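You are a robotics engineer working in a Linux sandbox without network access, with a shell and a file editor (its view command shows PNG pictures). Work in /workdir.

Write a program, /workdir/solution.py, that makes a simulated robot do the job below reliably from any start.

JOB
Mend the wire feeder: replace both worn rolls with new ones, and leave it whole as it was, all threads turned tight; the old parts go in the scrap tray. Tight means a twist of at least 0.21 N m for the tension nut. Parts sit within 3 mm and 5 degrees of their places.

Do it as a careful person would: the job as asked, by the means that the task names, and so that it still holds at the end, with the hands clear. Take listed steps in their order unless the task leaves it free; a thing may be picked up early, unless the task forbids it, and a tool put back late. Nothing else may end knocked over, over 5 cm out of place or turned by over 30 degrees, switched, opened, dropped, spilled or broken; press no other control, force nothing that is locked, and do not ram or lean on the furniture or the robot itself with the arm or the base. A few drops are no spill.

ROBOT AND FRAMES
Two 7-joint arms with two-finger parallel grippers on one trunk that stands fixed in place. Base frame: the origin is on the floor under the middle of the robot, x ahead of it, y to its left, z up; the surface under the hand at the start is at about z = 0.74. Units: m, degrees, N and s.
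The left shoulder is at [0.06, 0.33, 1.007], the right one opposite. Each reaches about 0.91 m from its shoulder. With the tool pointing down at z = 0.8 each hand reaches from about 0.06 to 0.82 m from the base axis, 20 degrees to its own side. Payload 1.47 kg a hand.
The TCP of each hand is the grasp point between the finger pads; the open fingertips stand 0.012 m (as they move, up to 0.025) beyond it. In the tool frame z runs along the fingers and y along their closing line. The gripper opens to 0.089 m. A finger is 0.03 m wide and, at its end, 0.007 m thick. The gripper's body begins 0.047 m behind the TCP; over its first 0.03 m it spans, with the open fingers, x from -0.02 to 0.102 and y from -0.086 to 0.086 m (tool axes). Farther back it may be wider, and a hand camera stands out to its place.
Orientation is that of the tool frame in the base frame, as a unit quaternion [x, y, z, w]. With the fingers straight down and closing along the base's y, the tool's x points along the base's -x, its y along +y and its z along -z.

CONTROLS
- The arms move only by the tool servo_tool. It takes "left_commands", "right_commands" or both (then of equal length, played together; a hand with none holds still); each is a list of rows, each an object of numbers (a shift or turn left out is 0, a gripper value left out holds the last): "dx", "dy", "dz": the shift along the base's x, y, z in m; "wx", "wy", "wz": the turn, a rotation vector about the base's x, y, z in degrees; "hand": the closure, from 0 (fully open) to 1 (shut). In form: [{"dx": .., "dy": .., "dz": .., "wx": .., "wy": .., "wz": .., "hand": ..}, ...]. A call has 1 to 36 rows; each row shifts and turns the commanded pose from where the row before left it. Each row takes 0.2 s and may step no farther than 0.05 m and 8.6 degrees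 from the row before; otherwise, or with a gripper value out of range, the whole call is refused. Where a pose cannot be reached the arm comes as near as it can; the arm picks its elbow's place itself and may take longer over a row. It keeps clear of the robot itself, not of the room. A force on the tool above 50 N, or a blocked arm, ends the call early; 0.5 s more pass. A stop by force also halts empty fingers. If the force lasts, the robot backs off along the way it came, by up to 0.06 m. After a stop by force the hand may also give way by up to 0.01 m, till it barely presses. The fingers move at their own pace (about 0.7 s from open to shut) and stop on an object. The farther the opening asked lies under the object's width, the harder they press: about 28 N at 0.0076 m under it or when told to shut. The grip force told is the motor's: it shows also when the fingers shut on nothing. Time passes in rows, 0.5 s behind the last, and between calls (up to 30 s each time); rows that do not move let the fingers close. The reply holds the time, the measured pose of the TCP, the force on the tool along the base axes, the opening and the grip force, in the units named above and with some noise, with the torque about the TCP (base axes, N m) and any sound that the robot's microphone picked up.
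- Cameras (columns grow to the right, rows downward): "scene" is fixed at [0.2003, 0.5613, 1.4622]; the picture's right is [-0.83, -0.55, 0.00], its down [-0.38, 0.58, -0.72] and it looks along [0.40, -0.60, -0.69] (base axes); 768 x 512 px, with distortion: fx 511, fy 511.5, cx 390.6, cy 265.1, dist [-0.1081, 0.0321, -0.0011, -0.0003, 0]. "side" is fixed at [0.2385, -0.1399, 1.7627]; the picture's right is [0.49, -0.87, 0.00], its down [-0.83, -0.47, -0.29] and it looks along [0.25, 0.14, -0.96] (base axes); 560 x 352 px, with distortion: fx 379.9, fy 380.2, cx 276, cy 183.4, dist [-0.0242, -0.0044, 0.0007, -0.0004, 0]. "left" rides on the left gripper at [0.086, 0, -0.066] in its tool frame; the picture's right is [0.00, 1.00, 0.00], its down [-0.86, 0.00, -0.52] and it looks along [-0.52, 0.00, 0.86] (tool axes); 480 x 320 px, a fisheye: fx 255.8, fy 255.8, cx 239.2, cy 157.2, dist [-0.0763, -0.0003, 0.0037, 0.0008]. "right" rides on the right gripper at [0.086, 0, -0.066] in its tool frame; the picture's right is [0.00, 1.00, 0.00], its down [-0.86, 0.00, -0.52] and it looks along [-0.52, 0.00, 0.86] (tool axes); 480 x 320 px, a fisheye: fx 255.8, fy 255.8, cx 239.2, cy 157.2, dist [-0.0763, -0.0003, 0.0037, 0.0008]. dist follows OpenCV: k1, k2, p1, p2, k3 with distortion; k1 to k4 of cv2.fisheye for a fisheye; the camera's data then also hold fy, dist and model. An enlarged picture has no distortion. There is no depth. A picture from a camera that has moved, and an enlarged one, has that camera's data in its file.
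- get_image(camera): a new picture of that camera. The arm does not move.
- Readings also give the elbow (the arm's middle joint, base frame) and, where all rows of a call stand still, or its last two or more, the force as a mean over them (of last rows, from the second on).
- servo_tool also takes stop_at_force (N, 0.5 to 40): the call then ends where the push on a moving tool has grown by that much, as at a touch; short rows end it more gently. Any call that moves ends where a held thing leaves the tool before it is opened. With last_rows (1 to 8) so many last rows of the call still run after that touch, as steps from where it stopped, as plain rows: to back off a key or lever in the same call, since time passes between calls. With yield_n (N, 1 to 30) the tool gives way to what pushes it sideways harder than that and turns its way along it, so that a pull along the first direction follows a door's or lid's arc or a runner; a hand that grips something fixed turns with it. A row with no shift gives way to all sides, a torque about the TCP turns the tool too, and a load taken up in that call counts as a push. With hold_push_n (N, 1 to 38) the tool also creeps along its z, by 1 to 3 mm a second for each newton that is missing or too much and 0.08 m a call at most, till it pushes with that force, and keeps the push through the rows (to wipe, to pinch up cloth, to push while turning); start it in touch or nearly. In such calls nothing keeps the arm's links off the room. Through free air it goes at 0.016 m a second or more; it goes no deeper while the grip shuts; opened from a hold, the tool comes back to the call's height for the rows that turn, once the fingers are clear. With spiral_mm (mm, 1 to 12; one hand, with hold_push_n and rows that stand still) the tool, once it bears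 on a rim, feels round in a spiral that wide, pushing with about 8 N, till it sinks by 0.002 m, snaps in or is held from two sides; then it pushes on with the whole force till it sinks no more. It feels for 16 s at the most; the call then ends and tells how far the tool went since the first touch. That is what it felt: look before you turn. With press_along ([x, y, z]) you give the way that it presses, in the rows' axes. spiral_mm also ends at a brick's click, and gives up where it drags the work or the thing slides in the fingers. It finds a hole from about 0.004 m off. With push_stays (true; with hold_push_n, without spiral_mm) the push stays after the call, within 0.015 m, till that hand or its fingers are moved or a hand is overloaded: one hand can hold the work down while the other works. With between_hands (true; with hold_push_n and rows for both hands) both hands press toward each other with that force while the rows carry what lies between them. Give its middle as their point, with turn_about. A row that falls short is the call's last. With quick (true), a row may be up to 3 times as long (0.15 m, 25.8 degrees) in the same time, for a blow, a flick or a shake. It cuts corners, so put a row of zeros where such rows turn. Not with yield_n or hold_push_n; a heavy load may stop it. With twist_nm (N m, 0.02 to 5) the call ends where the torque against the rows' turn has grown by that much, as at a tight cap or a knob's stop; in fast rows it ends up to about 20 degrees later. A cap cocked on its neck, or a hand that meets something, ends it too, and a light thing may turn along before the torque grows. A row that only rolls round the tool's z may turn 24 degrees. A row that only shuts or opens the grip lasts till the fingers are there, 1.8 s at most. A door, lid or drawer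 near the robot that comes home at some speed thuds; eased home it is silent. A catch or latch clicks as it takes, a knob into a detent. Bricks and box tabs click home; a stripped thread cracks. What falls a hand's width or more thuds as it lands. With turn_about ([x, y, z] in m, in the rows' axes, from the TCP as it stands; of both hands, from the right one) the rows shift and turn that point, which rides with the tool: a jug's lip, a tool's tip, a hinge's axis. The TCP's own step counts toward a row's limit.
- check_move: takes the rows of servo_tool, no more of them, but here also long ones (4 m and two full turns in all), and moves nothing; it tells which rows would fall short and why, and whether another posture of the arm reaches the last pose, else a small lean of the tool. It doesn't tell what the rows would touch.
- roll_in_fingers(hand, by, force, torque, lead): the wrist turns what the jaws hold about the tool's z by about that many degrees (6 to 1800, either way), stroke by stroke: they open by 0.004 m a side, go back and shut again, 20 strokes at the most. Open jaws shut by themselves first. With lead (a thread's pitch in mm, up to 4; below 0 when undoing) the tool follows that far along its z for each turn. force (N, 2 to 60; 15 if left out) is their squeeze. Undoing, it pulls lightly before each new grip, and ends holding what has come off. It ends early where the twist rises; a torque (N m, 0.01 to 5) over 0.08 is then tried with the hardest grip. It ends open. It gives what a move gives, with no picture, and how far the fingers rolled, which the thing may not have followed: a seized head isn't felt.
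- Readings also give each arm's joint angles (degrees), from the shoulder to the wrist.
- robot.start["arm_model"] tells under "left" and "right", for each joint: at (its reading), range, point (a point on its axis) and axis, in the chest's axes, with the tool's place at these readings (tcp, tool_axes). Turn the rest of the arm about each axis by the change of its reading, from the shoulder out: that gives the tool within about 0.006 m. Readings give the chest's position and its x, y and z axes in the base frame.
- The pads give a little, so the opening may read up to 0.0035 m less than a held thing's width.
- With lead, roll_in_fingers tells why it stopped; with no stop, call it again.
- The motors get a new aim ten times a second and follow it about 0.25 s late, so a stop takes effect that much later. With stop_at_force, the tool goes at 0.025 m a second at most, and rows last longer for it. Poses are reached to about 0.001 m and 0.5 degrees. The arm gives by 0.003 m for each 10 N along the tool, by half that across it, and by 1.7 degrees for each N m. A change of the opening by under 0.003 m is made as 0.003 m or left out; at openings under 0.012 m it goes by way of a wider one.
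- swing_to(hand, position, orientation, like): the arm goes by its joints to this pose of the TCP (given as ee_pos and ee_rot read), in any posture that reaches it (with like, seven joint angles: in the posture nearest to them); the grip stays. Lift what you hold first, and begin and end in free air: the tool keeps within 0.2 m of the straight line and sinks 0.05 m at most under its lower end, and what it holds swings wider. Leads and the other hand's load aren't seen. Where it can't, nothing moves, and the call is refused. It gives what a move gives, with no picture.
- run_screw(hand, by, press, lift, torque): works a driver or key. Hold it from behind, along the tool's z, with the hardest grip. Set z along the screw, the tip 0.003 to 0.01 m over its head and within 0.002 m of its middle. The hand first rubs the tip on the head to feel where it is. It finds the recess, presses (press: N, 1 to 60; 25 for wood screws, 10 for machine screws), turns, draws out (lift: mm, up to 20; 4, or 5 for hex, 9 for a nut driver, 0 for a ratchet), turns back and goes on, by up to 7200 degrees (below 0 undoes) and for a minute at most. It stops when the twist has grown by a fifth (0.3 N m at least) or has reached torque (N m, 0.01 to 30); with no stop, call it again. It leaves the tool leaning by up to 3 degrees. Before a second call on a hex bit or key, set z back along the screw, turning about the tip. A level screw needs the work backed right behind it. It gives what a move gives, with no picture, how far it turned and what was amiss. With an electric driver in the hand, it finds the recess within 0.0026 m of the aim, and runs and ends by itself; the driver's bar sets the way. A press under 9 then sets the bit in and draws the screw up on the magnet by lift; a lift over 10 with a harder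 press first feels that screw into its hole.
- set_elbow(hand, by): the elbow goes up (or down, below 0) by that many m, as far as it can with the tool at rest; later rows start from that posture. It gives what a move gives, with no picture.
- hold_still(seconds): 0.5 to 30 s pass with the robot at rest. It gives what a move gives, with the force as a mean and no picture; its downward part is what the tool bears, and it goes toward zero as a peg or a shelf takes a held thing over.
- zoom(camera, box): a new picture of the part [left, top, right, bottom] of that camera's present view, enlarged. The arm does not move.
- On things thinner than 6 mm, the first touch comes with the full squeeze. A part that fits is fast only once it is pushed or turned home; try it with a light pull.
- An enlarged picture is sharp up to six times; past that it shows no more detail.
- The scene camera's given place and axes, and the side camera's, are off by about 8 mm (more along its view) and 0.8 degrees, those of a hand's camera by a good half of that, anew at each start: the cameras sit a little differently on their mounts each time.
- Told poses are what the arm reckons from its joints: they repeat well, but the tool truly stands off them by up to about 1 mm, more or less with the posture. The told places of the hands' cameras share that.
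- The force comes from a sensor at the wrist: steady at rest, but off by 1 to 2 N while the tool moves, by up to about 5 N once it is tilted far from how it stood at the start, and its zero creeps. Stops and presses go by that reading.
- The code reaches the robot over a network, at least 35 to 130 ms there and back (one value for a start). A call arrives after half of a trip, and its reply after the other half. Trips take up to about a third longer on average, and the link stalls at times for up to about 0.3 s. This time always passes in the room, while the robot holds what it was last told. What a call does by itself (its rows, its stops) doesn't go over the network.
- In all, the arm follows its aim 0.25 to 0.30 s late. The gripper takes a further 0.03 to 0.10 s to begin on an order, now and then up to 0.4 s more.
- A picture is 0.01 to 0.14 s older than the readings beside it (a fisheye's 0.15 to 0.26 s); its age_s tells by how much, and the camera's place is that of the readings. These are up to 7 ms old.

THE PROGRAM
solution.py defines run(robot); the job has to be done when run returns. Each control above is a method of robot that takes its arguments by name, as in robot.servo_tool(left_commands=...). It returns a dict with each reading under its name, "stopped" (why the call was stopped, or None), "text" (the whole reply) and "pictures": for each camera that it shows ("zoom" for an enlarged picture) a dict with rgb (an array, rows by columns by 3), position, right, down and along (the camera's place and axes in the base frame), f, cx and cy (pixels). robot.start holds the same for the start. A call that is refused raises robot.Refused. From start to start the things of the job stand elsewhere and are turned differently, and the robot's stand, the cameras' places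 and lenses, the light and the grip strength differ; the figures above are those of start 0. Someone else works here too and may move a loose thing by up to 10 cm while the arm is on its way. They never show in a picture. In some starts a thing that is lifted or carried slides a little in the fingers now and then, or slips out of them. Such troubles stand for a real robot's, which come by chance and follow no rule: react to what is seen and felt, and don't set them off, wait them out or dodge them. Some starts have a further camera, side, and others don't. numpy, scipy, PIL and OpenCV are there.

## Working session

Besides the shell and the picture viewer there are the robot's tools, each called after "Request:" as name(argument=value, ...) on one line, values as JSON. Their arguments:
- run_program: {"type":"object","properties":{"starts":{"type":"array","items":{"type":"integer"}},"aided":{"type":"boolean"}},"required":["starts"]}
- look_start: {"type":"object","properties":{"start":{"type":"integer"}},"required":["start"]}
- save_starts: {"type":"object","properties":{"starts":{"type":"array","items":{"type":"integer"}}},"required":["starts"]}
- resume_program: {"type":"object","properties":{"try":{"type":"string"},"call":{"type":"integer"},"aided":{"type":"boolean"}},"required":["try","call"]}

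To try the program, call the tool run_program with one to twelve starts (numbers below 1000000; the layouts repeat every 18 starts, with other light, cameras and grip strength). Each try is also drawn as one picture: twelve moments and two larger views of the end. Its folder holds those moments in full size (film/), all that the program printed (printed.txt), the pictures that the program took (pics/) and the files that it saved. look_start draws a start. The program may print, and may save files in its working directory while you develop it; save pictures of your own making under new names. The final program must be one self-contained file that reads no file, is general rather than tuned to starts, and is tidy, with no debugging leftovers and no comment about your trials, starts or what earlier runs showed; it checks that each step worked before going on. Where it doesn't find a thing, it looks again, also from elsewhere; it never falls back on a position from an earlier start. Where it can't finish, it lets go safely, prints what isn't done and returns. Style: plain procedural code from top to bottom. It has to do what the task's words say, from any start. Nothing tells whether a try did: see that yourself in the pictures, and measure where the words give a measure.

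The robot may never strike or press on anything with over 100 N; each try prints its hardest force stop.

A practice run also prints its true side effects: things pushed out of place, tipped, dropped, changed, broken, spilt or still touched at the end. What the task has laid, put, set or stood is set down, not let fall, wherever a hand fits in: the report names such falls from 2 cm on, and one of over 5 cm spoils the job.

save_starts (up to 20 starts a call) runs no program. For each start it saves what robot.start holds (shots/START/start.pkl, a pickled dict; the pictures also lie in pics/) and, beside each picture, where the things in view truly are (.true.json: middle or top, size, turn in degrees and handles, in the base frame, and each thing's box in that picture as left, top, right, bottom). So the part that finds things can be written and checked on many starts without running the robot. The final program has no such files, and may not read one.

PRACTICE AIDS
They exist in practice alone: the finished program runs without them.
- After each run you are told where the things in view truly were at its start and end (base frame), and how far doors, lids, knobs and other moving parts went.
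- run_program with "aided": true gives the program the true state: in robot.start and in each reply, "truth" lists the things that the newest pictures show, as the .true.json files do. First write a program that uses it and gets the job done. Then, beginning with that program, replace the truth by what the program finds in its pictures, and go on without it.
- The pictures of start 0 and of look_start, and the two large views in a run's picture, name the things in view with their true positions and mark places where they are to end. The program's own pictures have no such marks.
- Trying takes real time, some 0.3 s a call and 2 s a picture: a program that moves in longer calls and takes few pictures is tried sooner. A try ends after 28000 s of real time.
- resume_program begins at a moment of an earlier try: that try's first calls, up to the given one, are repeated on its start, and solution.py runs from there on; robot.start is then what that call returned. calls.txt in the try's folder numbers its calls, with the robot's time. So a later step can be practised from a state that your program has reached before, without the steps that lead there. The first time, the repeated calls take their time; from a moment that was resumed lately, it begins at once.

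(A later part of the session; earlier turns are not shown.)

```bash
cd /workdir && cat src/4_vision.py src/5_find.py
```

```text
# ---------------------------------------------------------------- pictures

def camera_at(pic, error):
    """A picture with its camera's pose corrected by a shift and a turn in tool axes."""
    tilt = Rotation.from_rotvec(pic["tool"].apply(error[3:]), degrees=True)
    return dict(pic, position=pic["tcp"] + pic["tool"].apply(error[:3] + [0.0865, 0, -0.066]),
                axes=tilt.apply(pic["told axes"]))


def as_taken(pic, axes):
    pic = dict(pic, tcp=tcp(S.hand), tool=tool_turn(S.hand))
    pic["told axes"] = np.array(axes, float)
    return camera_at(pic, S.camera_error[S.hand])


def project(pic, points):
    x, y, z = np.moveaxis((points - pic["position"]) @ pic["axes"].T, -1, 0)
    if pic.get("model") == "fisheye":
        radius = np.hypot(x, y) + 1e-9
        angle = np.minimum(np.arctan2(radius, z), 1.6)
        scale = angle * np.polyval([*pic["dist"][::-1], 1], angle ** 2) / radius
    else:
        scale = 1 / np.maximum(z, 1e-3)
    return np.stack([pic["cx"] + pic["f"] * scale * x, pic["cy"] + pic.get("fy", pic["f"]) * scale * y], -1)


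def picture(centre=None, half=0.034):
    """The working hand's view; if a point is given, enlarged round it (None if that is out of view)."""
    if not S.steady:
        call("hold_still", seconds=0.5)
    if centre is None:
        pic = call("get_image", camera=S.hand)["pictures"][S.hand]
    else:
        mount = [[0, 1, 0], [-0.856, 0, -0.517], [-0.517, 0, 0.856]]
        wide = as_taken(S.lens[S.hand], tool_turn(S.hand).apply(mount))
        pixel, size = project(wide, centre[:3]), np.array(wide["rgb"].shape[1::-1])
        if np.any(np.abs(pixel - size / 2) > size / 2 - 8):
            return None
        pixels = max(40, wide["f"] * half / np.linalg.norm(centre[:3] - wide["position"]))
        box = np.r_[np.maximum(pixel - pixels, 0), np.minimum(pixel + pixels, size)].astype(int)
        pic = call("zoom", camera=S.hand, box=box.tolist())["pictures"]["zoom"]
    return as_taken(pic, [pic["right"], pic["down"], pic["along"]])


def gradients(rgb, blur):
    """Gradients of brightness and two colour differences along columns and rows, against the local light."""
    rgb = rgb.astype(np.float32)
    light = cv2.GaussianBlur(rgb.mean(2), (0, 0), 8 * blur)[..., None] + 12
    mixed = cv2.GaussianBlur(rgb, (0, 0), blur) @ np.float32([[0.33, 1, 0], [0.33, -1, 1], [0.33, 0, -1]])
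    return [cv2.Sobel(mixed, cv2.CV_32F, *order) * blur / 3.2 / light for order in ((1, 0), (0, 1))]


def edge_strength(grads, pixels, normals):
    """How strongly the picture changes across and along edges with these normals."""
    gx, gy = (cv2.remap(grad, np.float32(pixels), None, cv2.INTER_LINEAR) for grad in grads)
    nx, ny = normals[:, :1, None], normals[:, 1:, None]
    return np.linalg.norm(gx * nx + gy * ny, axis=-1), np.linalg.norm(gx * ny - gy * nx, axis=-1)


def edges_in_view(pic, name, pose):
    """The circles and flanks of a round part in any pose, as far as the part itself doesn't hide them."""
    kind, eye = kind_of(name), rotation_of(pose).inv().apply(pic["position"] - pose[:3])
    sight = eye / np.linalg.norm(eye)
    edges = [circle(*ring, count=round(3000 * ring[0])) for ring in kind.profile + kind.rings]
    for (radius, upper), (other, lower) in zip(kind.profile, kind.profile[1:]):
        if radius == other and abs(sight[2]) < 0.85:
            for side in (1, -1):
                flank = turned(radius * sight[:2] / math.hypot(*sight[:2]), side * math.degrees(math.acos(radius / math.hypot(*eye[:2]))))
                edges.append(line([*flank, -upper], [*flank, -lower], round(1000 * (lower - upper))))
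    points, tangents, side = outline(*edges)
    sight[2] *= abs(sight[2]) > 0.25  # a face that is seen at a glance shows nothing
    x, y, z = (points[:, None] + np.linspace(0.0005, 0.04, 80)[:, None] * sight).T
    radii, depths = np.transpose(kind.profile)
    seen = np.all(np.hypot(x, y) > np.interp(-z, depths, radii, 0, 0) - 0.0001, 0) & (np.abs(tangents @ sight) < 0.9)
    return points[seen], tangents[seen], side[seen]


def visible_edges(pic, edges, pose):
    """The points of an outline that the camera can see, with their pixels and normals in the picture."""
    points, tangents, side = edges
    turn = rotation_of(pose)
    places = turn.apply(points) + pose[:3]
    sight = pic["position"] - places
    facing = np.sum(turn.apply(np.cross(tangents, UP)) * sight, 1) / np.linalg.norm(sight, axis=1)
    pixels = project(pic, places)
    along = project(pic, places + 1e-4 * turn.apply(tangents)) - pixels
    normals = along[:, ::-1] * [1, -1] / (np.linalg.norm(along, axis=1, keepdims=True) + 1e-12)
    inside = np.all((pixels > 4) & (pixels < np.array(pic["rgb"].shape[1::-1]) - 5), axis=1)
    keep = inside & ((side == 0) | (side * facing > 0.1))
    return points[keep], pixels[keep], normals[keep]


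def rough_fit(pic, edges, guess, spread, blur):
    """Try the outline at all places, distances and turns within the spread; gives the best pose."""
    def steps(limit, step):
        return np.arange(-round(limit / step), round(limit / step) + 1) * step

    grads, away = gradients(pic["rgb"], 1.6 * blur), np.linalg.norm(guess[:3] - pic["position"])
    ray, metres = (guess[:3] - pic["position"]) / away, away / pic["f"]
    finest = 2 * blur * metres / np.abs(edges[0][:, :2]).max()
    offsets = steps(3 * spread[:3].max() / metres, 2 * blur)
    shifts = np.stack(np.meshgrid(offsets, offsets), -1).reshape(-1, 2)
    best, pose = 0, guess
    for depth in steps(2.5 * spread[2] / max(0.4, abs(ray[2])), away * finest):
        for yaw in steps(2.5 * spread[3], math.degrees(1.5 * finest)):
            trial = guess + [*(ray * depth), yaw, 0, 0]
            _, pixels, normals = visible_edges(pic, edges, trial)
            if len(pixels) < 24:
                continue
            across, along = edge_strength(grads, pixels[:, None] + shifts, normals)
            clear = np.maximum(across - along, 0)
            moves = ray * depth + shifts * metres @ pic["axes"][:2]
            scores = (clear / (clear + 0.15)).mean(0) * np.exp(-0.01 * np.sum((moves / spread[:3]) ** 2, 1))
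            if scores.max() > best:
                best, pose = scores.max(), guess + [*moves[scores.argmax()], yaw, 0, 0]
    return pose


def fit(pic, edges, guess, spread):
    """Lay an outline on the picture's edges. Gives its pose and the share of it that lies on an edge."""
    blur = 1 if pic.get("model") == "fisheye" else 2
    spread = np.array(spread, float)
    pose = rough_fit(pic, edges, guess, np.r_[spread[:2], 0.003, spread[3]], blur)
    grads = gradients(pic["rgb"], blur)
    for width in (3, 2, 1.5, 1.5):
        points, pixels, normals = visible_edges(pic, edges, pose)
        if len(points) < 24:
            return guess, 0.0
        offsets = np.linspace(-1, 1, 41) * width * blur
        across, along = edge_strength(grads, pixels[:, None] + normals[:, None] * offsets[:, None], normals)
        peak = np.arange(len(points)), across.argmax(1)
        found = pixels + normals * offsets[peak[1], None]
        clear = (peak[1] % 40 > 0) & (across[peak] > np.maximum(0.05, 1.3 * along[peak]))

        def misses(trial):
            return np.sum((project(pic, rotation_of(trial).apply(points) + trial[:3]) - found) * normals, 1) / blur

        for _ in range(4):
            miss = misses(pose)
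            slopes = np.array([misses(pose + step) - miss for step in 0.01 * np.diag(spread)]) / 0.01
            weighted = slopes * clear * np.minimum(across[peak] / 0.2, 1) ** 2 / (1 + (miss / 0.6) ** 2)
            pull = weighted @ miss + (pose - guess) / np.maximum(spread, 1e-9) * (spread > 0)
            pose = pose - spread * np.linalg.solve(weighted @ slopes.T + np.eye(6), pull)
    return pose, float(np.mean(clear & (np.abs(misses(pose)) < 0.9)))


def onto_plane(pic, pose, point, normal):
    """One picture tells a distance poorly: slide the pose along the line of sight onto a plane, if that is near."""
    sight = pose[:3] - pic["position"]
    share = (point - pose[:3]) @ normal / (sight @ normal)
    return pose + [*(share * sight), 0, 0, 0] if abs(share) < 0.022 else pose


def plan_view(pic, centre, z, half, cell):
    """The picture as seen from straight above, for things at the height z; also each cell's x and y."""
    ticks = np.arange(-round(half / cell), round(half / cell) + 1) * cell
    places = np.stack(np.meshgrid(centre[0] + ticks, centre[1] + ticks, z), -1)[:, :, 0]
    return cv2.remap(pic["rgb"], np.float32(project(pic, places)), None, cv2.INTER_LINEAR), places[..., :2]


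def peaks_of(score):
    peaks = np.argwhere((score > 0.2) & (score == cv2.dilate(score, np.ones((15, 15)))))
    return sorted(map(tuple, peaks), key=lambda peak: -score[peak])


def sightings(pic, name, z, centre, half):
    """Poses at the height z where the wide picture shows something like a thing's rim, the best first."""
    kind, cell = kind_of(name), 0.003 if is_large(name) else 0.0015
    view, places = plan_view(pic, centre, z - kind.rim, half + max(kind.half), cell)
    gx, gy = gradients(view, 1.0)
    field = np.sum((gx + 1j * gy) ** 2, -1)
    field *= 1 / (np.abs(field) + 0.03)
    points, tangents, _ = (column[np.isclose(kind.edges[0][:, 2], -kind.rim)] for column in kind.edges)
    size = math.ceil(math.hypot(*kind.half) / cell) + 1
    best, yaws = np.zeros(field.shape), np.zeros(field.shape)
    for yaw in range(0, 180 if is_large(name) else 1, 3):
        kernel = np.zeros((2 * size + 1, 2 * size + 1), complex)
        columns, rows = (np.rint(turned(points[:, :2], yaw) / cell).astype(int) + size).T
        np.add.at(kernel, (rows, columns), (turned(tangents[:, :2], yaw) @ [1j, -1]) ** 2 / len(points))
        score = sum(cv2.filter2D(np.float32(part(field)), -1, np.float32(part(kernel))) for part in (np.real, np.imag))
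        best, yaws = np.maximum(best, score), np.where(score > best, yaw, yaws)
    return [level_pose(places[peak], z, yaws[peak]) for peak in peaks_of(best)]


def blobs(pic, name, centre, half):
    """Places on the table where the wide picture shows a patch of a small part's colour, the best first."""
    kind, cell = kind_of(name), 0.0015
    view, places = plan_view(pic, centre, TABLE + 0.012, half, cell)
    mask, size = np.float32(kind.colour(*np.moveaxis(view + 4.0, -1, 0))), 0.6 * kind.half[0] / cell
    score = cv2.GaussianBlur(mask, (0, 0), size) - cv2.GaussianBlur(mask, (0, 0), 2.5 * size)
    return [level_pose(places[peak], TABLE + 0.012) for peak in peaks_of(score)]


# ---------------------------------------------------------------- finding things

def colour_share(pic, name, pose):
    """The share of a thing at this pose that shows its colour in the picture."""
    kind = kind_of(name)
    if is_large(name):
        points = rectangle(*(0.85 * np.array(kind.half)))[0]
    else:
        points = np.vstack([circle(0.6 * kind.half[0], depth)[0] for depth in (0.001, 0.6 * kind.tall)])
    pixels = np.float32(project(pic, rotation_of(pose).apply(points) + pose[:3]))
    return np.mean(kind.colour(*cv2.remap(pic["rgb"], pixels[None], None, cv2.INTER_LINEAR)[0].T + 4.0))


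def measure(name, guess, spread=0.003, pic=None):
    """Fit a thing's outline near a guess. Gives the picture, the pose and how well it fits (1 is enough)."""
    kind = kind_of(name)
    pic = pic or (picture() if is_large(name) else picture(guess, 0.025 + 3 * spread))
    if pic is None:
        return None, guess, 0.0
    edges, match, play, coloured = kind.edges, kind.match, [0.003, kind.period / 5, 0, 0], 0.05
    if is_large(name):
        play, coloured = [0.003, 3, 1, 2], 0.4 if pic["tcp"][2] < guess[2] + 0.09 else 0.7
    elif has_tumbled(guess):
        edges, match, play = edges_in_view(pic, name, guess), 0.42, [0.0004, 4 * (guess[5] < 180), 0, 0]
    pose, share = fit(pic, edges, guess, [spread, spread, *play])
    return pic, pose, share / match * (colour_share(pic, name, pose) >= coloured)


def examine(name, guess, spread=0.003, pic=None):
    """Look for a thing that rests near a guess. Notes its pose and tells whether it is there."""
    guess = guess if has_tumbled(guess) else guess * [1, 1, 1, 1, 0, 0]
    pic, pose, quality = measure(name, guess, spread, pic)
    if quality >= 1:
        height = top_height(name, guess[5])
        heights = [TABLE + height] + ([] if name == TRAY else [TRAY_FLOOR + height, kind_of(name).seat])
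        S.things[name] = onto_plane(pic, pose, min(heights, key=lambda z: abs(z - pose[2])) * UP, UP)
    return quality >= 1


def identify(name, guess):
    """Look for a small part that may lie in any way on the table, near a guess."""
    kind, pic = kind_of(name), picture(guess)
    if pic is None:
        return False
    best, likeliest = 0, None
    for tilt in kind.lies:
        for yaw in range(0, 360, 30) if tilt % 180 else [0]:
            top = guess[:2] + turned((kind.tall / 2 * math.sin(math.radians(tilt)), 0), yaw)
            trial = np.array([*top, TABLE + top_height(name, tilt), yaw, 0, tilt])
            edges = edges_in_view(pic, name, trial)
            pose, share = fit(pic, edges, trial, [0.003, 0.003, 0.0003, 6 if tilt % 180 else 0, 0, 0])
            evidence = (share - 0.35) * len(edges[0])
            if evidence > best:
                best, likeliest = evidence, pose
    return best > 0 and examine(name, likeliest, 0.002, pic)


def could_be(name, guess):
    """Whether a thing can be at a guess: on the feeder or on the table beside it, and where no other is."""
    if S.feeder is None:
        return True
    if guess[2] > TABLE + kind_of(name).tall + 0.02:
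        possible = distance(guess, S.feeder) < 0.14
    else:
        possible = gaps_to(np.array(S.fixed_blocks[:1]), guess).min() > 0
    return possible and all(distance(guess, pose) > 0.012 or abs(pose[2] - guess[2]) > 0.01
                            for other, pose in S.things.items() if other != name)


def pick_out(pic, name, centre, half, heights):
    """Look for a thing anywhere round a centre in a wide picture, checking the likeliest places closely."""
    for z in heights:
        guesses = [guess for guess in sightings(pic, name, z, centre, half) if could_be(name, guess)]
        if is_large(name):
            ways = [guess - [0, 0, 0, yaw, 0, 0] for guess in guesses[:3] for yaw in range(0, kind_of(name).period, 180)]
            found = ways and examine(name, max(ways, key=lambda way: measure(name, way, pic=pic)[2]), pic=pic)
        elif z > DECK:
            found = any(examine(name, guess) for guess in guesses[:2])
        elif name in S.places:
            patches = [guess for guess in blobs(pic, name, centre, half) if could_be(name, guess)]
            found = any(identify(name, guess) for guess in patches[:3] + guesses[:2])
        else:
            found = any(examine(name, guess) for guess in guesses[:4])
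        if found:
            return True
    return False


def look_down_on(point, yaw):
    """Give the working hand a wide view of what lies round a point."""
    view = within_reach(S.hand, [*(point[:2] - turned((0.035, 0), yaw)), 1.0], yaw)
    ground = np.where(gaps_to(all_blocks(), view) < 0.12, all_blocks()[:, 6], TABLE).max()
    travel([*view[:2], max(view[2], ground + 0.06)], yaw, opening=None if S.held else 0.089)
    return picture()


def overviews():
    """Wide pictures of the working hand's side of the table."""
    side = SIDE[S.hand]
    travel([0.42, 0.12 * side, 1.08], 15 * side, opening=None if S.held else 0.089)
    yield picture()
    if S.feeder is not None:
        travel([S.feeder[0] + 0.02, 0.5 * S.feeder[1] + 0.17 * side, 1.03], 15 * side)
        yield picture()
    travel([0.3, 0.3 * side, 1.1], 25 * side)
    yield picture()


def search(name):
    """Find a thing again: from four sides round where it was, then all over the table."""
    kind = kind_of(name)
    heights = [TABLE + kind.tall + 0.001]
    if name != TRAY:
        heights += [kind.seat] + ([] if name == BRIDGE else [kind.seat + 0.008, DECK + kind.tall, 0.835 + kind.tall])
    last, S.first_view = S.things.get(name), S.first_view + 55  # no search begins as the one before it
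    for centre in [last] if last is not None else [beside(S.feeder, (0.08, y)) for y in (0.12, -0.12)]:
        use(S.hand if S.held else nearer_hand(centre))
        for yaw in S.first_view + np.arange(0, 360, 90):
            if pick_out(look_down_on(centre, yaw * SIDE[S.hand]), name, centre, 0.13, heights):
                return True
    for hand in [S.hand] if S.held else SIDE:
        use(hand)
        for pic in overviews():
            if pick_out(pic, name, beside(S.feeder, (-0.08, 0.25 * SIDE[hand])), 0.36, heights):
                return True
    return False


def find_again(name):
    if not search(name):
        raise GiveUp(f"the {name} can't be found")


def calibrate(nut):
    """Learn how the working hand's camera sits on its mount, by looking at one nut from several sides."""
    def misses(values):
        terms = [(values[2:3] - nut[2]) / 0.0003, values[3:6] / 0.004, values[6:] / 0.45]
        for pic, seen in views:
            camera = camera_at(pic, values[3:])
            due = camera["axes"] @ (values[:3] - camera["position"])
            terms += [(due[:2] - seen[:2] * due[2] / seen[2]) / 0.00015, (due[2:] - seen[2]) / 0.001]
        return np.concatenate(terms)

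    views, place = [], nut[:3]
    for over, turn, aside in ((0.08, -140, 0), (0.06, -140, 0.05), (0.06, -140, -0.05), (0.032, -140, 0),
                              (0.032, -50, 0), (0.08, -50, 0), (0.08, 40, 0), (0.032, 40, 0)):
        yaw = middle_yaw(S.hand, place) + turn * SIDE[S.hand]
        travel([*(place[:2] + turned((0, aside), yaw)), nut[2] + over], yaw, opening=0.089)
        pic, pose, quality = measure("left nut", level_pose(place, nut[2]), 0.005 if views else 0.008)
        if quality >= 1:
            views.append((pic, pic["axes"] @ (pose[:3] - pic["position"])))
            values = least_squares(misses, np.r_[place, S.camera_error[S.hand]], loss="soft_l1",
                                   x_scale=[0.001] * 6 + [0.1] * 3).x
            place, S.camera_error[S.hand] = values[:3], values[3:]
    if len(views) < 5:
        raise Mishap("the nut doesn't show clearly")
    return place


def note_feeder():
    """Take the feeder's place from its bridge, and the places of its parts from that."""
    S.feeder = level_pose(S.things[BRIDGE], KINDS["bridge"].seat, wrap(S.things[BRIDGE][3]))
    S.fixed_blocks = [(*beside(S.feeder, (x, y)), S.feeder[3], half_x, half_y, 0, top)
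                      for x, y, half_x, half_y, top in FEEDER_BLOCKS]
    S.things[BRIDGE] = S.feeder
    for side, sign in SIDE.items():
        for kind, offset in (("nut", POST), ("cap", SHAFT), ("worn roll", SHAFT)):
            S.things[f"{side} {kind}"] = level_pose(beside(S.feeder, offset * [1, sign]), KINDS[kind].seat, S.feeder[3])


def find_feeder():
    """Find the feeder, and calibrate both cameras on its nut nearest to the middle."""
    for x, y in ((0.55, 0.02), (0.44, 0.02), (0.62, 0.14), (0.62, -0.14), (0.45, -0.22), (0.45, 0.22)):
        use(nearer_hand((x, y)))
        travel([x, y, 1.08], 0, opening=0.089)
        if pick_out(picture(), BRIDGE, (x + 0.05, y), 0.3, [KINDS["bridge"].seat]):
            break
    else:
        raise GiveUp("the feeder can't be found")
    note_feeder()
    nut = min((S.things[side + " nut"] for side in SIDE), key=lambda pose: abs(pose[1]))
    first = calibrate(nut)
    use("left" if S.hand == "right" else "right")
    S.bias[S.hand] += (calibrate(first) - first) * [1, 1, 0]  # so both hands reckon in one frame
    S.aim[S.hand].point -= S.bias[S.hand]
    travel([*beside(S.feeder, (-0.02, 0)), 0.93], S.feeder[3])
    if not examine(BRIDGE, S.feeder, 0.005):
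        raise Mishap("the bridge doesn't show clearly")
    note_feeder()


def note_leaflet(pics):
    """Find the foot of the leaflet that leans back behind the feeder, and keep it as a flight of blocks."""
    paper, cell = 0, 0.005
    for pic in pics:
        view, places = plan_view(pic, beside(S.feeder, (0.16, 0)), TABLE, 0.45, cell)
        behind = turned(places - S.feeder[:2], -S.feeder[3])[..., 0] > 0.09
        red, blue = view[..., 0] + 4.0, view[..., 2] + 4.0
        wood = ~behind & (red > 40)
        paleness = np.log(blue / red / np.median((blue / red)[wood]))
        paper = np.maximum(paper, np.clip(paleness / 0.12 - 0.8, 0, 1) * (red > 0.7 * np.median(red[wood])))
    ticks = np.arange(-52, 53) * cell
    best, foot = 0.35, None
    for yaw in S.feeder[3] + np.arange(-40, 41, 2):
        depth, aside = np.moveaxis(turned(np.stack(np.meshgrid(ticks, ticks), -1), -yaw), -1, 0)
        sheet, around = (np.abs(depth - 0.01) < 0.01) & (np.abs(aside) < 0.21), (np.abs(depth) < 0.02) & (np.abs(aside) < 0.24)
        score = behind * cv2.filter2D(np.float32(paper), -1, np.float32((2.0 * sheet - around) / sheet.sum()))
        if score.max() > best:
            best, foot = score.max(), level_pose(places[np.unravel_index(score.argmax(), score.shape)], TABLE, yaw)
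    if foot is not None:
        S.fixed_blocks += [(*beside(foot, ((0.2 + depth) / 2, 0)), foot[3], (0.2 - depth) / 2, 0.22, 0, TABLE + 2 * depth + 0.02)
                           for depth in np.arange(0, 0.14, 0.015)]


def survey():
    """Find the tray, the new rolls and the leaflet."""
    wanted, forward = [TRAY, "left new roll", "right new roll"], []
    for hand in sorted(SIDE, key=lambda hand: hand != S.hand):
        use(hand)
        for number, pic in zip(range(2), overviews()):
            forward += [pic] * number
            for name in wanted:
                if name not in S.things:
                    pick_out(pic, name, beside(S.feeder, (-0.08, 0.25 * SIDE[hand])), 0.36, [TABLE + top_height(name)])
    note_leaflet(forward)
    for name in wanted:
        if name not in S.things:
            find_again(name)
```

```bash
cd /workdir && cat src/6_handle.py src/7_job.py
```

```text
# ---------------------------------------------------------------- handling parts

def held_pose():
    """Where the held part should be, if it hasn't slid."""
    point = tcp(S.hand) + tool_turn(S.hand).apply(S.held.offset)
    return level_pose(point, point[2], measured_yaw(S.hand) - S.held.turn)


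def check_grip():
    """See how the part sits in the fingers now. Gives its pose, or None if it doesn't sit straight."""
    due = held_pose()
    pic, pose, quality = measure(S.held.name, due, 0.001)
    if quality < 0.75:
        return None
    if S.held.name != BRIDGE:
        pose = onto_plane(pic, pose, due[:3], tool_turn(S.hand).apply([1, 0, 0]))
    S.held.offset = tool_turn(S.hand).inv().apply(pose[:3] - tcp(S.hand))
    S.held.turn += wrap(due[3] - pose[3])
    return pose


def hand_over(goal, yaw, lean):
    """Where the TCP has to be for the held part to be at a goal."""
    return goal[:3] - attitude(yaw, lean).apply(S.held.offset)


def take(name, hand, lean, turn):
    """Go down on a part, looking on the way, grip it and lift it free. False if it has to be planned anew."""
    kind, planned = kind_of(name), S.things[name]
    use(hand)
    yaw, width = planned[3] + turn, grip_width(name, planned)
    travel(grip_point(name, planned, yaw, lean) + 0.045 * UP, yaw, lean, width + 0.012)
    for around in (False, True):
        if not examine(name, S.things[name], 0.002 if around else 0.004):
            raise Mishap(f"the {name} isn't where it was")
        pose = S.things[name]
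        if np.linalg.norm(pose[:3] - planned[:3]) > 0.005 or abs(pose[3] - planned[3]) > 6:
            return False
        yaw = S.aim[hand].yaw + wrap(pose[3] + turn - S.aim[hand].yaw)
        point = grip_point(name, pose, yaw, lean)
        if not around:
            move(point + 0.035 * UP, yaw)
            if not move(point, step=0.005, stop_at=6):
                S.bumps.append((point, yaw))
                raise Mishap(f"the fingers met something at the {name}")
    go_exactly(point, yaw)
    S.places.setdefault(name, pose)
    jaws(0)
    if abs(gap(hand) - width) > 0.004:
        jaws(width + 0.012)
        raise Mishap(f"the fingers missed the {name}")
    offset = tool_turn(hand).inv().apply(pose[:3] - tcp(hand)) * [1, 0, 1]
    S.held = SimpleNamespace(name=name, offset=offset, turn=turn, lean=lean, width=width, period=kind.period or 15)
    del S.things[name]
    lead = kind.lead + kind.seat - pose[2] if pose[2] > kind.seat - 0.005 else 0
    free = point + (max(lead, 0) + 0.012) * UP
    if move(free, step=0.004, stop_at=18) or (tcp(hand)[2] > point[2] + 0.005 and move(free, step=0.004, stop_at=18)):
        return True
    move(point, step=0.004, stop_at=8)
    let_go(pose)
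    raise Mishap(f"the {name} doesn't come free")


def let_go(pose):
    """Open the fingers on a part that rests at this pose, and lift them clear of it."""
    held, S.held = S.held, None
    S.things[held.name] = pose
    jaws(held.width + 0.012)
    rise(0.045)


def set_down(goals):
    """Set the held part down at the best of these places; where something is in the way, at the next best."""
    name, lean = S.held.name, S.held.lean
    for _ in range(3):
        goal, yaw = choose_release(goals)
        travel(hand_over(goal, yaw, lean) + 0.025 * UP, yaw, lean)
        check_grip()
        point = hand_over(goal, yaw, lean)
        if move(point + 0.006 * UP, step=0.005, stop_at=4):
            rise(-0.014, step=0.002, stop_at=2.5)
        if held_pose()[2] < goal[2] + 0.008:
            return let_go(level_pose(held_pose(), goal[2], held_pose()[3]))
        rise(0.03)
        goals = [other for other in goals if distance(other, goal) > 0.045]
    raise Mishap(f"something is in the way of the {name}")


def drag_clear(name):
    """Draw a part that can't be gripped a little way from what it lies against, with the fingertips on its top."""
    kind, pose, blocks = kind_of(name), S.things[name], all_blocks(name)
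    if is_large(name) or pose[2] > DECK:
        raise Mishap(f"there is no room to grip the {name}")
    crest = waist_of(name, pose)
    crest[2] = pose[2] - min(turned(kind.profile, -pose[5])[:, 1])
    away = max(range(0, 360, 15), key=lambda yaw: gaps_to(blocks, crest[:2] + turned((0.02, 0), yaw)).min())
    way = np.r_[turned((0.014, 0), away), 0]
    point = crest + 0.35 * way + 0.025 * UP
    cost, hand, yaw = min((hand_cost(hand, name, point, yaw, 0, 0), hand, yaw)
                          for hand in SIDE for yaw in away + np.array([0, 30, -30, 180, 150, 210]))
    if cost == math.inf:
        raise Mishap(f"there is no room to get at the {name}")
    use(hand)
    travel(point + 0.02 * UP, yaw, opening=0)
    if not move(point - 0.006 * UP, step=0.002, stop_at=2.5):
        move(tcp(hand) - 0.0018 * UP)
        move(S.aim[hand].point + way, step=0.002, stop_at=15)
    rise(0.04, step=0.005)
    find_again(name)


def fetch(name, goals):
    """Take a part in a grip that suits the goals, setting it down in front of the feeder to regrip if need be."""
    for _ in range(8):
        stand_up(name)
        direct = choose_grip(name, goals)
        grip = direct or choose_grip(name, [])
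        if grip is None:
            drag_clear(name)
        elif take(name, *grip):
            if direct:
                return
            set_down(free_spots(name, np.array([S.feeder[0] - 0.16, 0])))
    raise Mishap(f"the {name} can't be gripped as it is needed")


def stand_up(name):
    """Bring a tumbled part upright: grip it across its axis and set it down with the hand leaning the other way."""
    for count in range(10):
        if not has_tumbled(S.things[name]):
            return
        choice = choose_righting(name)
        if choice is None:
            drag_clear(name)
        elif take(name, *choice[:3]):
            spots = free_spots(name, np.array([S.feeder[0] - 0.18, tcp(S.hand)[1]]))
            if choice[3] == S.held.lean:
                S.held.period = 360
                spots = [level_pose(spot, spot[2], middle_yaw(S.hand, spot) + 70 * (-1) ** count) for spot in spots]
            S.held.lean, S.held.offset = choice[3], 0.02 * UP
            set_down(spots)
            find_again(name)
    raise Mishap(f"the {name} can't be set upright")


def lower_feeling(z):
    """Lower the held part till the TCP is at the height z. Tells whether it got there.

    Where the part catches on a rim, it circles outward under a light push till it drops in."""
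    def eased():
        return tcp(S.hand) + 0.00025 * (force(S.hand) - hanging) * [1, 1, 0]

    aim, hanging = S.aim[S.hand], force(S.hand)
    yaw, wobble, rim = aim.yaw, math.degrees(0.001 / max(kind_of(S.held.name).half)), None
    while True:
        move([*aim.point[:2], z - 0.003], step=0.001, stop_at=4)
        caught = eased()
        if caught[2] < z + 0.003:
            return True
        if rim is None or caught[2] < rim[2] - 0.003:
            rim, spiral = caught, iter(range(3, 39))
        for count in spiral:
            radius = 0.0005 * math.sqrt(count)
            aside = turned((radius, 0), 360 * radius / 0.0008)
            move([*(rim[:2] + aside), caught[2] - 0.0013], yaw + wobble * math.sin(2 * count))
            if force(S.hand)[2] < hanging[2] + 1:
                break
        else:
            return False
        move(eased(), yaw)


def slide_on(name, rest):
    """Fetch a part and lower it over its shaft or posts till it rests so far over its place. It is still held."""
    kind, goal = kind_of(name), S.places[name]
    fetch(name, [goal])
    yaw, lean = choose_release([goal])[1], S.held.lean
    above = (kind.lead + 0.012) * UP
    travel(hand_over(goal, yaw, lean) + above, yaw, lean)
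    for _ in range(2):
        pose = check_grip()
        if pose is None:
            raise Mishap(f"the {name} doesn't sit straight in the fingers")
        yaw = S.aim[S.hand].yaw + (wrap(goal[3] - pose[3], kind.period) if kind.period else 0)
        tilt = turned(pose[4:] - goal[4:], goal[3] - yaw)[1]
        lean = S.held.lean = lean + tilt
        change = abs(yaw - S.aim[S.hand].yaw) + abs(tilt)
        move(hand_over(goal, yaw, lean) + above, yaw, lean)
        if change < 0.5:
            break
    point = hand_over(goal, yaw, lean)
    go_exactly(point + (kind.lead + 0.005) * UP)
    if not lower_feeling(point[2] + rest):
        raise Mishap(f"the {name} doesn't go on")


def in_place(name, rest=0.0):
    """Whether a part was last seen in its place, so far over it as told."""
    pose, goal = S.things[name], S.places[name]
    return distance(pose, goal) < 0.003 and abs(pose[2] - goal[2] - rest) < 0.002


def confirm(name, rest=0.0):
    """See that a part lies in its place, if need be from another side."""
    due = S.places[name] + [0, 0, rest, 0, 0, 0]
    if not (examine(name, due) and in_place(name, rest)):
        look_down_on(due, S.aim[S.hand].yaw + 90)
        if not (examine(name, due) and in_place(name, rest)):
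            raise Mishap(f"the {name} doesn't sit right")


def reach_for_nut(name, turn):
    """Put the open fingers round a nut on its post, with the wrist turned so far from its middle."""
    post = S.things[name]
    use(nearer_hand(post))
    yaw = middle_yaw(S.hand, post) - 45 * SIDE[S.hand] + turn
    travel(grip_point(name, post, yaw, 0) + 0.03 * UP, yaw, opening=0.04)
    if not examine(name, post) or distance(S.things[name], post) > 0.004:
        raise Mishap(f"the {name} isn't on its post")
    point = grip_point(name, level_pose(S.places.setdefault(name, S.things[name]), S.things[name][2]), yaw, 0)
    if not move(point, step=0.005, stop_at=6):
        raise Mishap(f"the fingers met something at the {name}")
    go_exactly(point)
    return point


def roll(by, to, rows=9, **options):
    """Turn the hand about its own axis while it goes to a point. Tells whether it turned all the way."""
    aim = S.aim[S.hand]
    drift = tcp(S.hand) - aim.point
    way = to - aim.point - (drift - np.clip(drift, -0.0005, 0.0005))
    aim.point, aim.yaw = np.array(to), aim.yaw + by
    row = dict(zip(("dx", "dy", "dz", "wz"), (np.r_[way * UP, by] / rows).tolist()))
    return not send([row] * rows, **options)["stopped"]


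# ---------------------------------------------------------------- the steps of the job

def put_aside(name):
    """Take a part off the feeder and set it on the table."""
    if S.things[name][2] > TRAY_FLOOR + kind_of(name).tall + 0.003:
        start = S.things[name]
        fetch(name, [])
        set_down(free_spots(name, start))


def take_off_nut(name):
    """Unscrew a nut in half turns till it stands free on its post, and put it aside."""
    seat = KINDS["nut"].seat
    if name not in S.places or distance(S.things[name], S.places[name]) < 0.004:
        point = reach_for_nut(name, -90)
        top = S.things[name][2]
        for stroke in range(max(0, round((seat + THREAD - top) / (PITCH / 2))) + 3):
            lift = min(PITCH / 2, max(0, seat + THREAD + 0.0005 - top))
            point, top = point + lift * UP, top + lift
            jaws(0)
            roll(180, point, 9 if stroke else 22)
            jaws(0.04)
            roll(-180, point)
        S.things[name] = level_pose(S.places[name], seat + THREAD)
    put_aside(name)


def in_tray(name):
    tray, pose = S.things[TRAY], S.things[name]
    inside = np.abs(turned(pose[:2] - tray[:2], -tray[3])) < np.array(KINDS["tray"].half) - 0.015
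    return inside.all() and pose[2] < tray[2]


def find_tray():
    """Look where the tray stands now; what lies in it is taken to have gone along."""
    before, inside = S.things[TRAY], [name for name in S.things if not is_large(name) and in_tray(name)]
    if not examine(TRAY, before, pic=look_down_on(before, 15 * SIDE[S.hand])):
        find_again(TRAY)
    tray = S.things[TRAY]
    tray[3] = before[3] + wrap(tray[3] - before[3], 180)
    for name in inside:
        S.things[name][:2] = beside(tray, turned(S.things[name][:2] - before[:2], -before[3]))


def scrap(name):
    """Take a worn roll off its shaft and set it into the tray."""
    if not in_tray(name):
        fetch(name, tray_spots(name))
        find_tray()
        set_down(tray_spots(name))
    use(nearer_hand(S.things[TRAY]))
    find_tray()
    if not examine(name, S.things[name], 0.004) or not in_tray(name):
        raise Mishap(f"the {name} doesn't show in the tray")


def put_on(name, rest=0.0):
    """Put a part on its shaft or posts, where it comes to rest so far over its place."""
    if not in_place(name, rest):
        slide_on(name, rest)
        let_go(S.places[name] + [0, 0, rest, 0, 0, 0])
        confirm(name, rest)


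def fit_roll(name):
    """Put a new roll on the shaft where the worn one sat, its hex turned as that one's was."""
    S.places[name] = S.places[name.replace("new", "worn")]
    put_on(name)


def fit_cap(name):
    """Put a cap on its shaft and push till it snaps home."""
    S.places[name] = level_pose(S.places[name.replace("cap", "worn roll")], KINDS["cap"].seat)
    if not in_place(name):
        S.snapped = False
        slide_on(name, 0.002)
        for _ in range(12):
            if S.snapped or force(S.hand)[2] > 24:
                break
            rise(-0.001)
        move(tcp(S.hand))
        let_go(S.places[name])
    if not S.snapped:
        above = S.places[name][:3] + 0.05 * UP
        travel(above, 90 * SIDE[S.hand], opening=0)
        move(above - 0.035 * UP, step=0.002, stop_at=25)
        move(above)
        jaws(0.03)
    confirm(name)


def start_nut(name):
    """Set a nut on the plain tip of its post."""
    put_on(name, THREAD)


def tighten(name):
    """Run a nut down in half turns, then turn on in small steps till the twist is enough."""
    seat = KINDS["nut"].seat
    point = reach_for_nut(name, 90)
    top = S.things[name][2]
    for _ in range(20):
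        drop = min(PITCH / 2, max(0, top - seat))
        point, top = point - drop * UP, top - drop
        jaws(0)
        if not roll(-180, point, 9 if top > seat + 0.002 else 22, twist_nm=0.15):
            break
        jaws(0.04)
        roll(180, point)
    twists = [0, 0, 0]
    while np.mean(twists[-3:]) < TIGHT and len(twists) < 33:
        roll(-2, S.aim[S.hand].point, 1)
        twists.append(S.now[S.hand + "_torque"][2])
    jaws(0.04)
    rise(0.03)
    if np.mean(twists[-3:]) < TIGHT and np.mean(twists[-10:]) < ENOUGH:
        raise Mishap(f"the {name} doesn't tighten")
    confirm(name)


def recover(name):
    """After a mishap: set down what is held, or lift the hand and find the part again."""
    if S.held:
        rise(kind_of(S.held.name).lead + 0.012, step=0.004, stop_at=18)
        set_down(free_spots(S.held.name, tcp(S.hand)))
        return
    if S.hand and tcp(S.hand)[2] < 0.93:
        jaws(kind_of(name).width + 0.012 if name else 0.089)  # the fingers may have shut on a shaft or post
        rise(0.04, step=0.005, stop_at=15)
    if name:
        find_again(name)
        stand_up(name)


def persist(step, name=None):
    """Do a step, trying again after each mishap."""
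    for attempt in range(6):
        try:
            if attempt:
                recover(name)
            return step(name) if name else step()
        except Mishap as mishap:
            print(f"Trying again: {mishap}.")
    raise GiveUp("the step failed again and again")


def leave_safely():
    """Set down whatever is held and take the hand away."""
    for action in (lambda: S.held and recover(None), park):
        try:
            action()
        except (Mishap, GiveUp) as trouble:
            print(f"While letting go: {trouble}.")


def both(step, words, kind):
    return [(step, f"{side} {kind}", words.format(f"{side} {kind}")) for side in SIDE]


STEPS = [
    (find_feeder, None, "find the feeder"),
    (survey, None, "find the tray and the new rolls"),
    *both(take_off_nut, "take the {} off", "nut"),
    (put_aside, BRIDGE, "lift the bridge off"),
    *both(put_aside, "pull the {} off", "cap"),
    *both(scrap, "put the {} in the scrap tray", "worn roll"),
    *both(fit_roll, "fit the {}", "new roll"),
    *both(fit_cap, "push the {} home", "cap"),
    (put_on, BRIDGE, "put the bridge back"),
    *both(start_nut, "put the {} back", "nut"),
    *both(tighten, "tighten the {}", "nut"),
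    *both(scrap, "see that the {} lies in the tray", "worn roll"),
]


def run(robot):
    start = robot.start
    S.robot, S.now, S.steady, S.hand, S.held = robot, start, False, None, None
    S.feeder, S.fixed_blocks, S.things, S.places = None, [], {}, {}
    S.lens, S.snapped, S.bumps, S.first_view = start["pictures"], False, [], -55
    S.shoulder, S.bias, S.camera_error, S.aim = {}, {}, {}, {}
    for hand in SIDE:
        S.shoulder[hand] = np.add(start["chest position"], start["arm_model"][hand]["point"][0])
        S.bias[hand], S.camera_error[hand] = np.zeros(3), np.zeros(6)
        middle = middle_yaw(hand, tcp(hand))
        S.aim[hand] = SimpleNamespace(point=tcp(hand), yaw=middle + wrap(measured_yaw(hand) - middle),
                                      lean=0.0, opening=0.089)
    S.hand = "right"
    for number, (step, name, words) in enumerate(STEPS):
        try:
            persist(step, name)
        except GiveUp as reason:
            leave_safely()
            print(f"Stopped: {reason}. Not done: " + "; ".join(rest[2] for rest in STEPS[number:]) + ".")
            return
    leave_safely()
    print("Both rolls are replaced, the feeder is whole and its nuts are tight.")
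```

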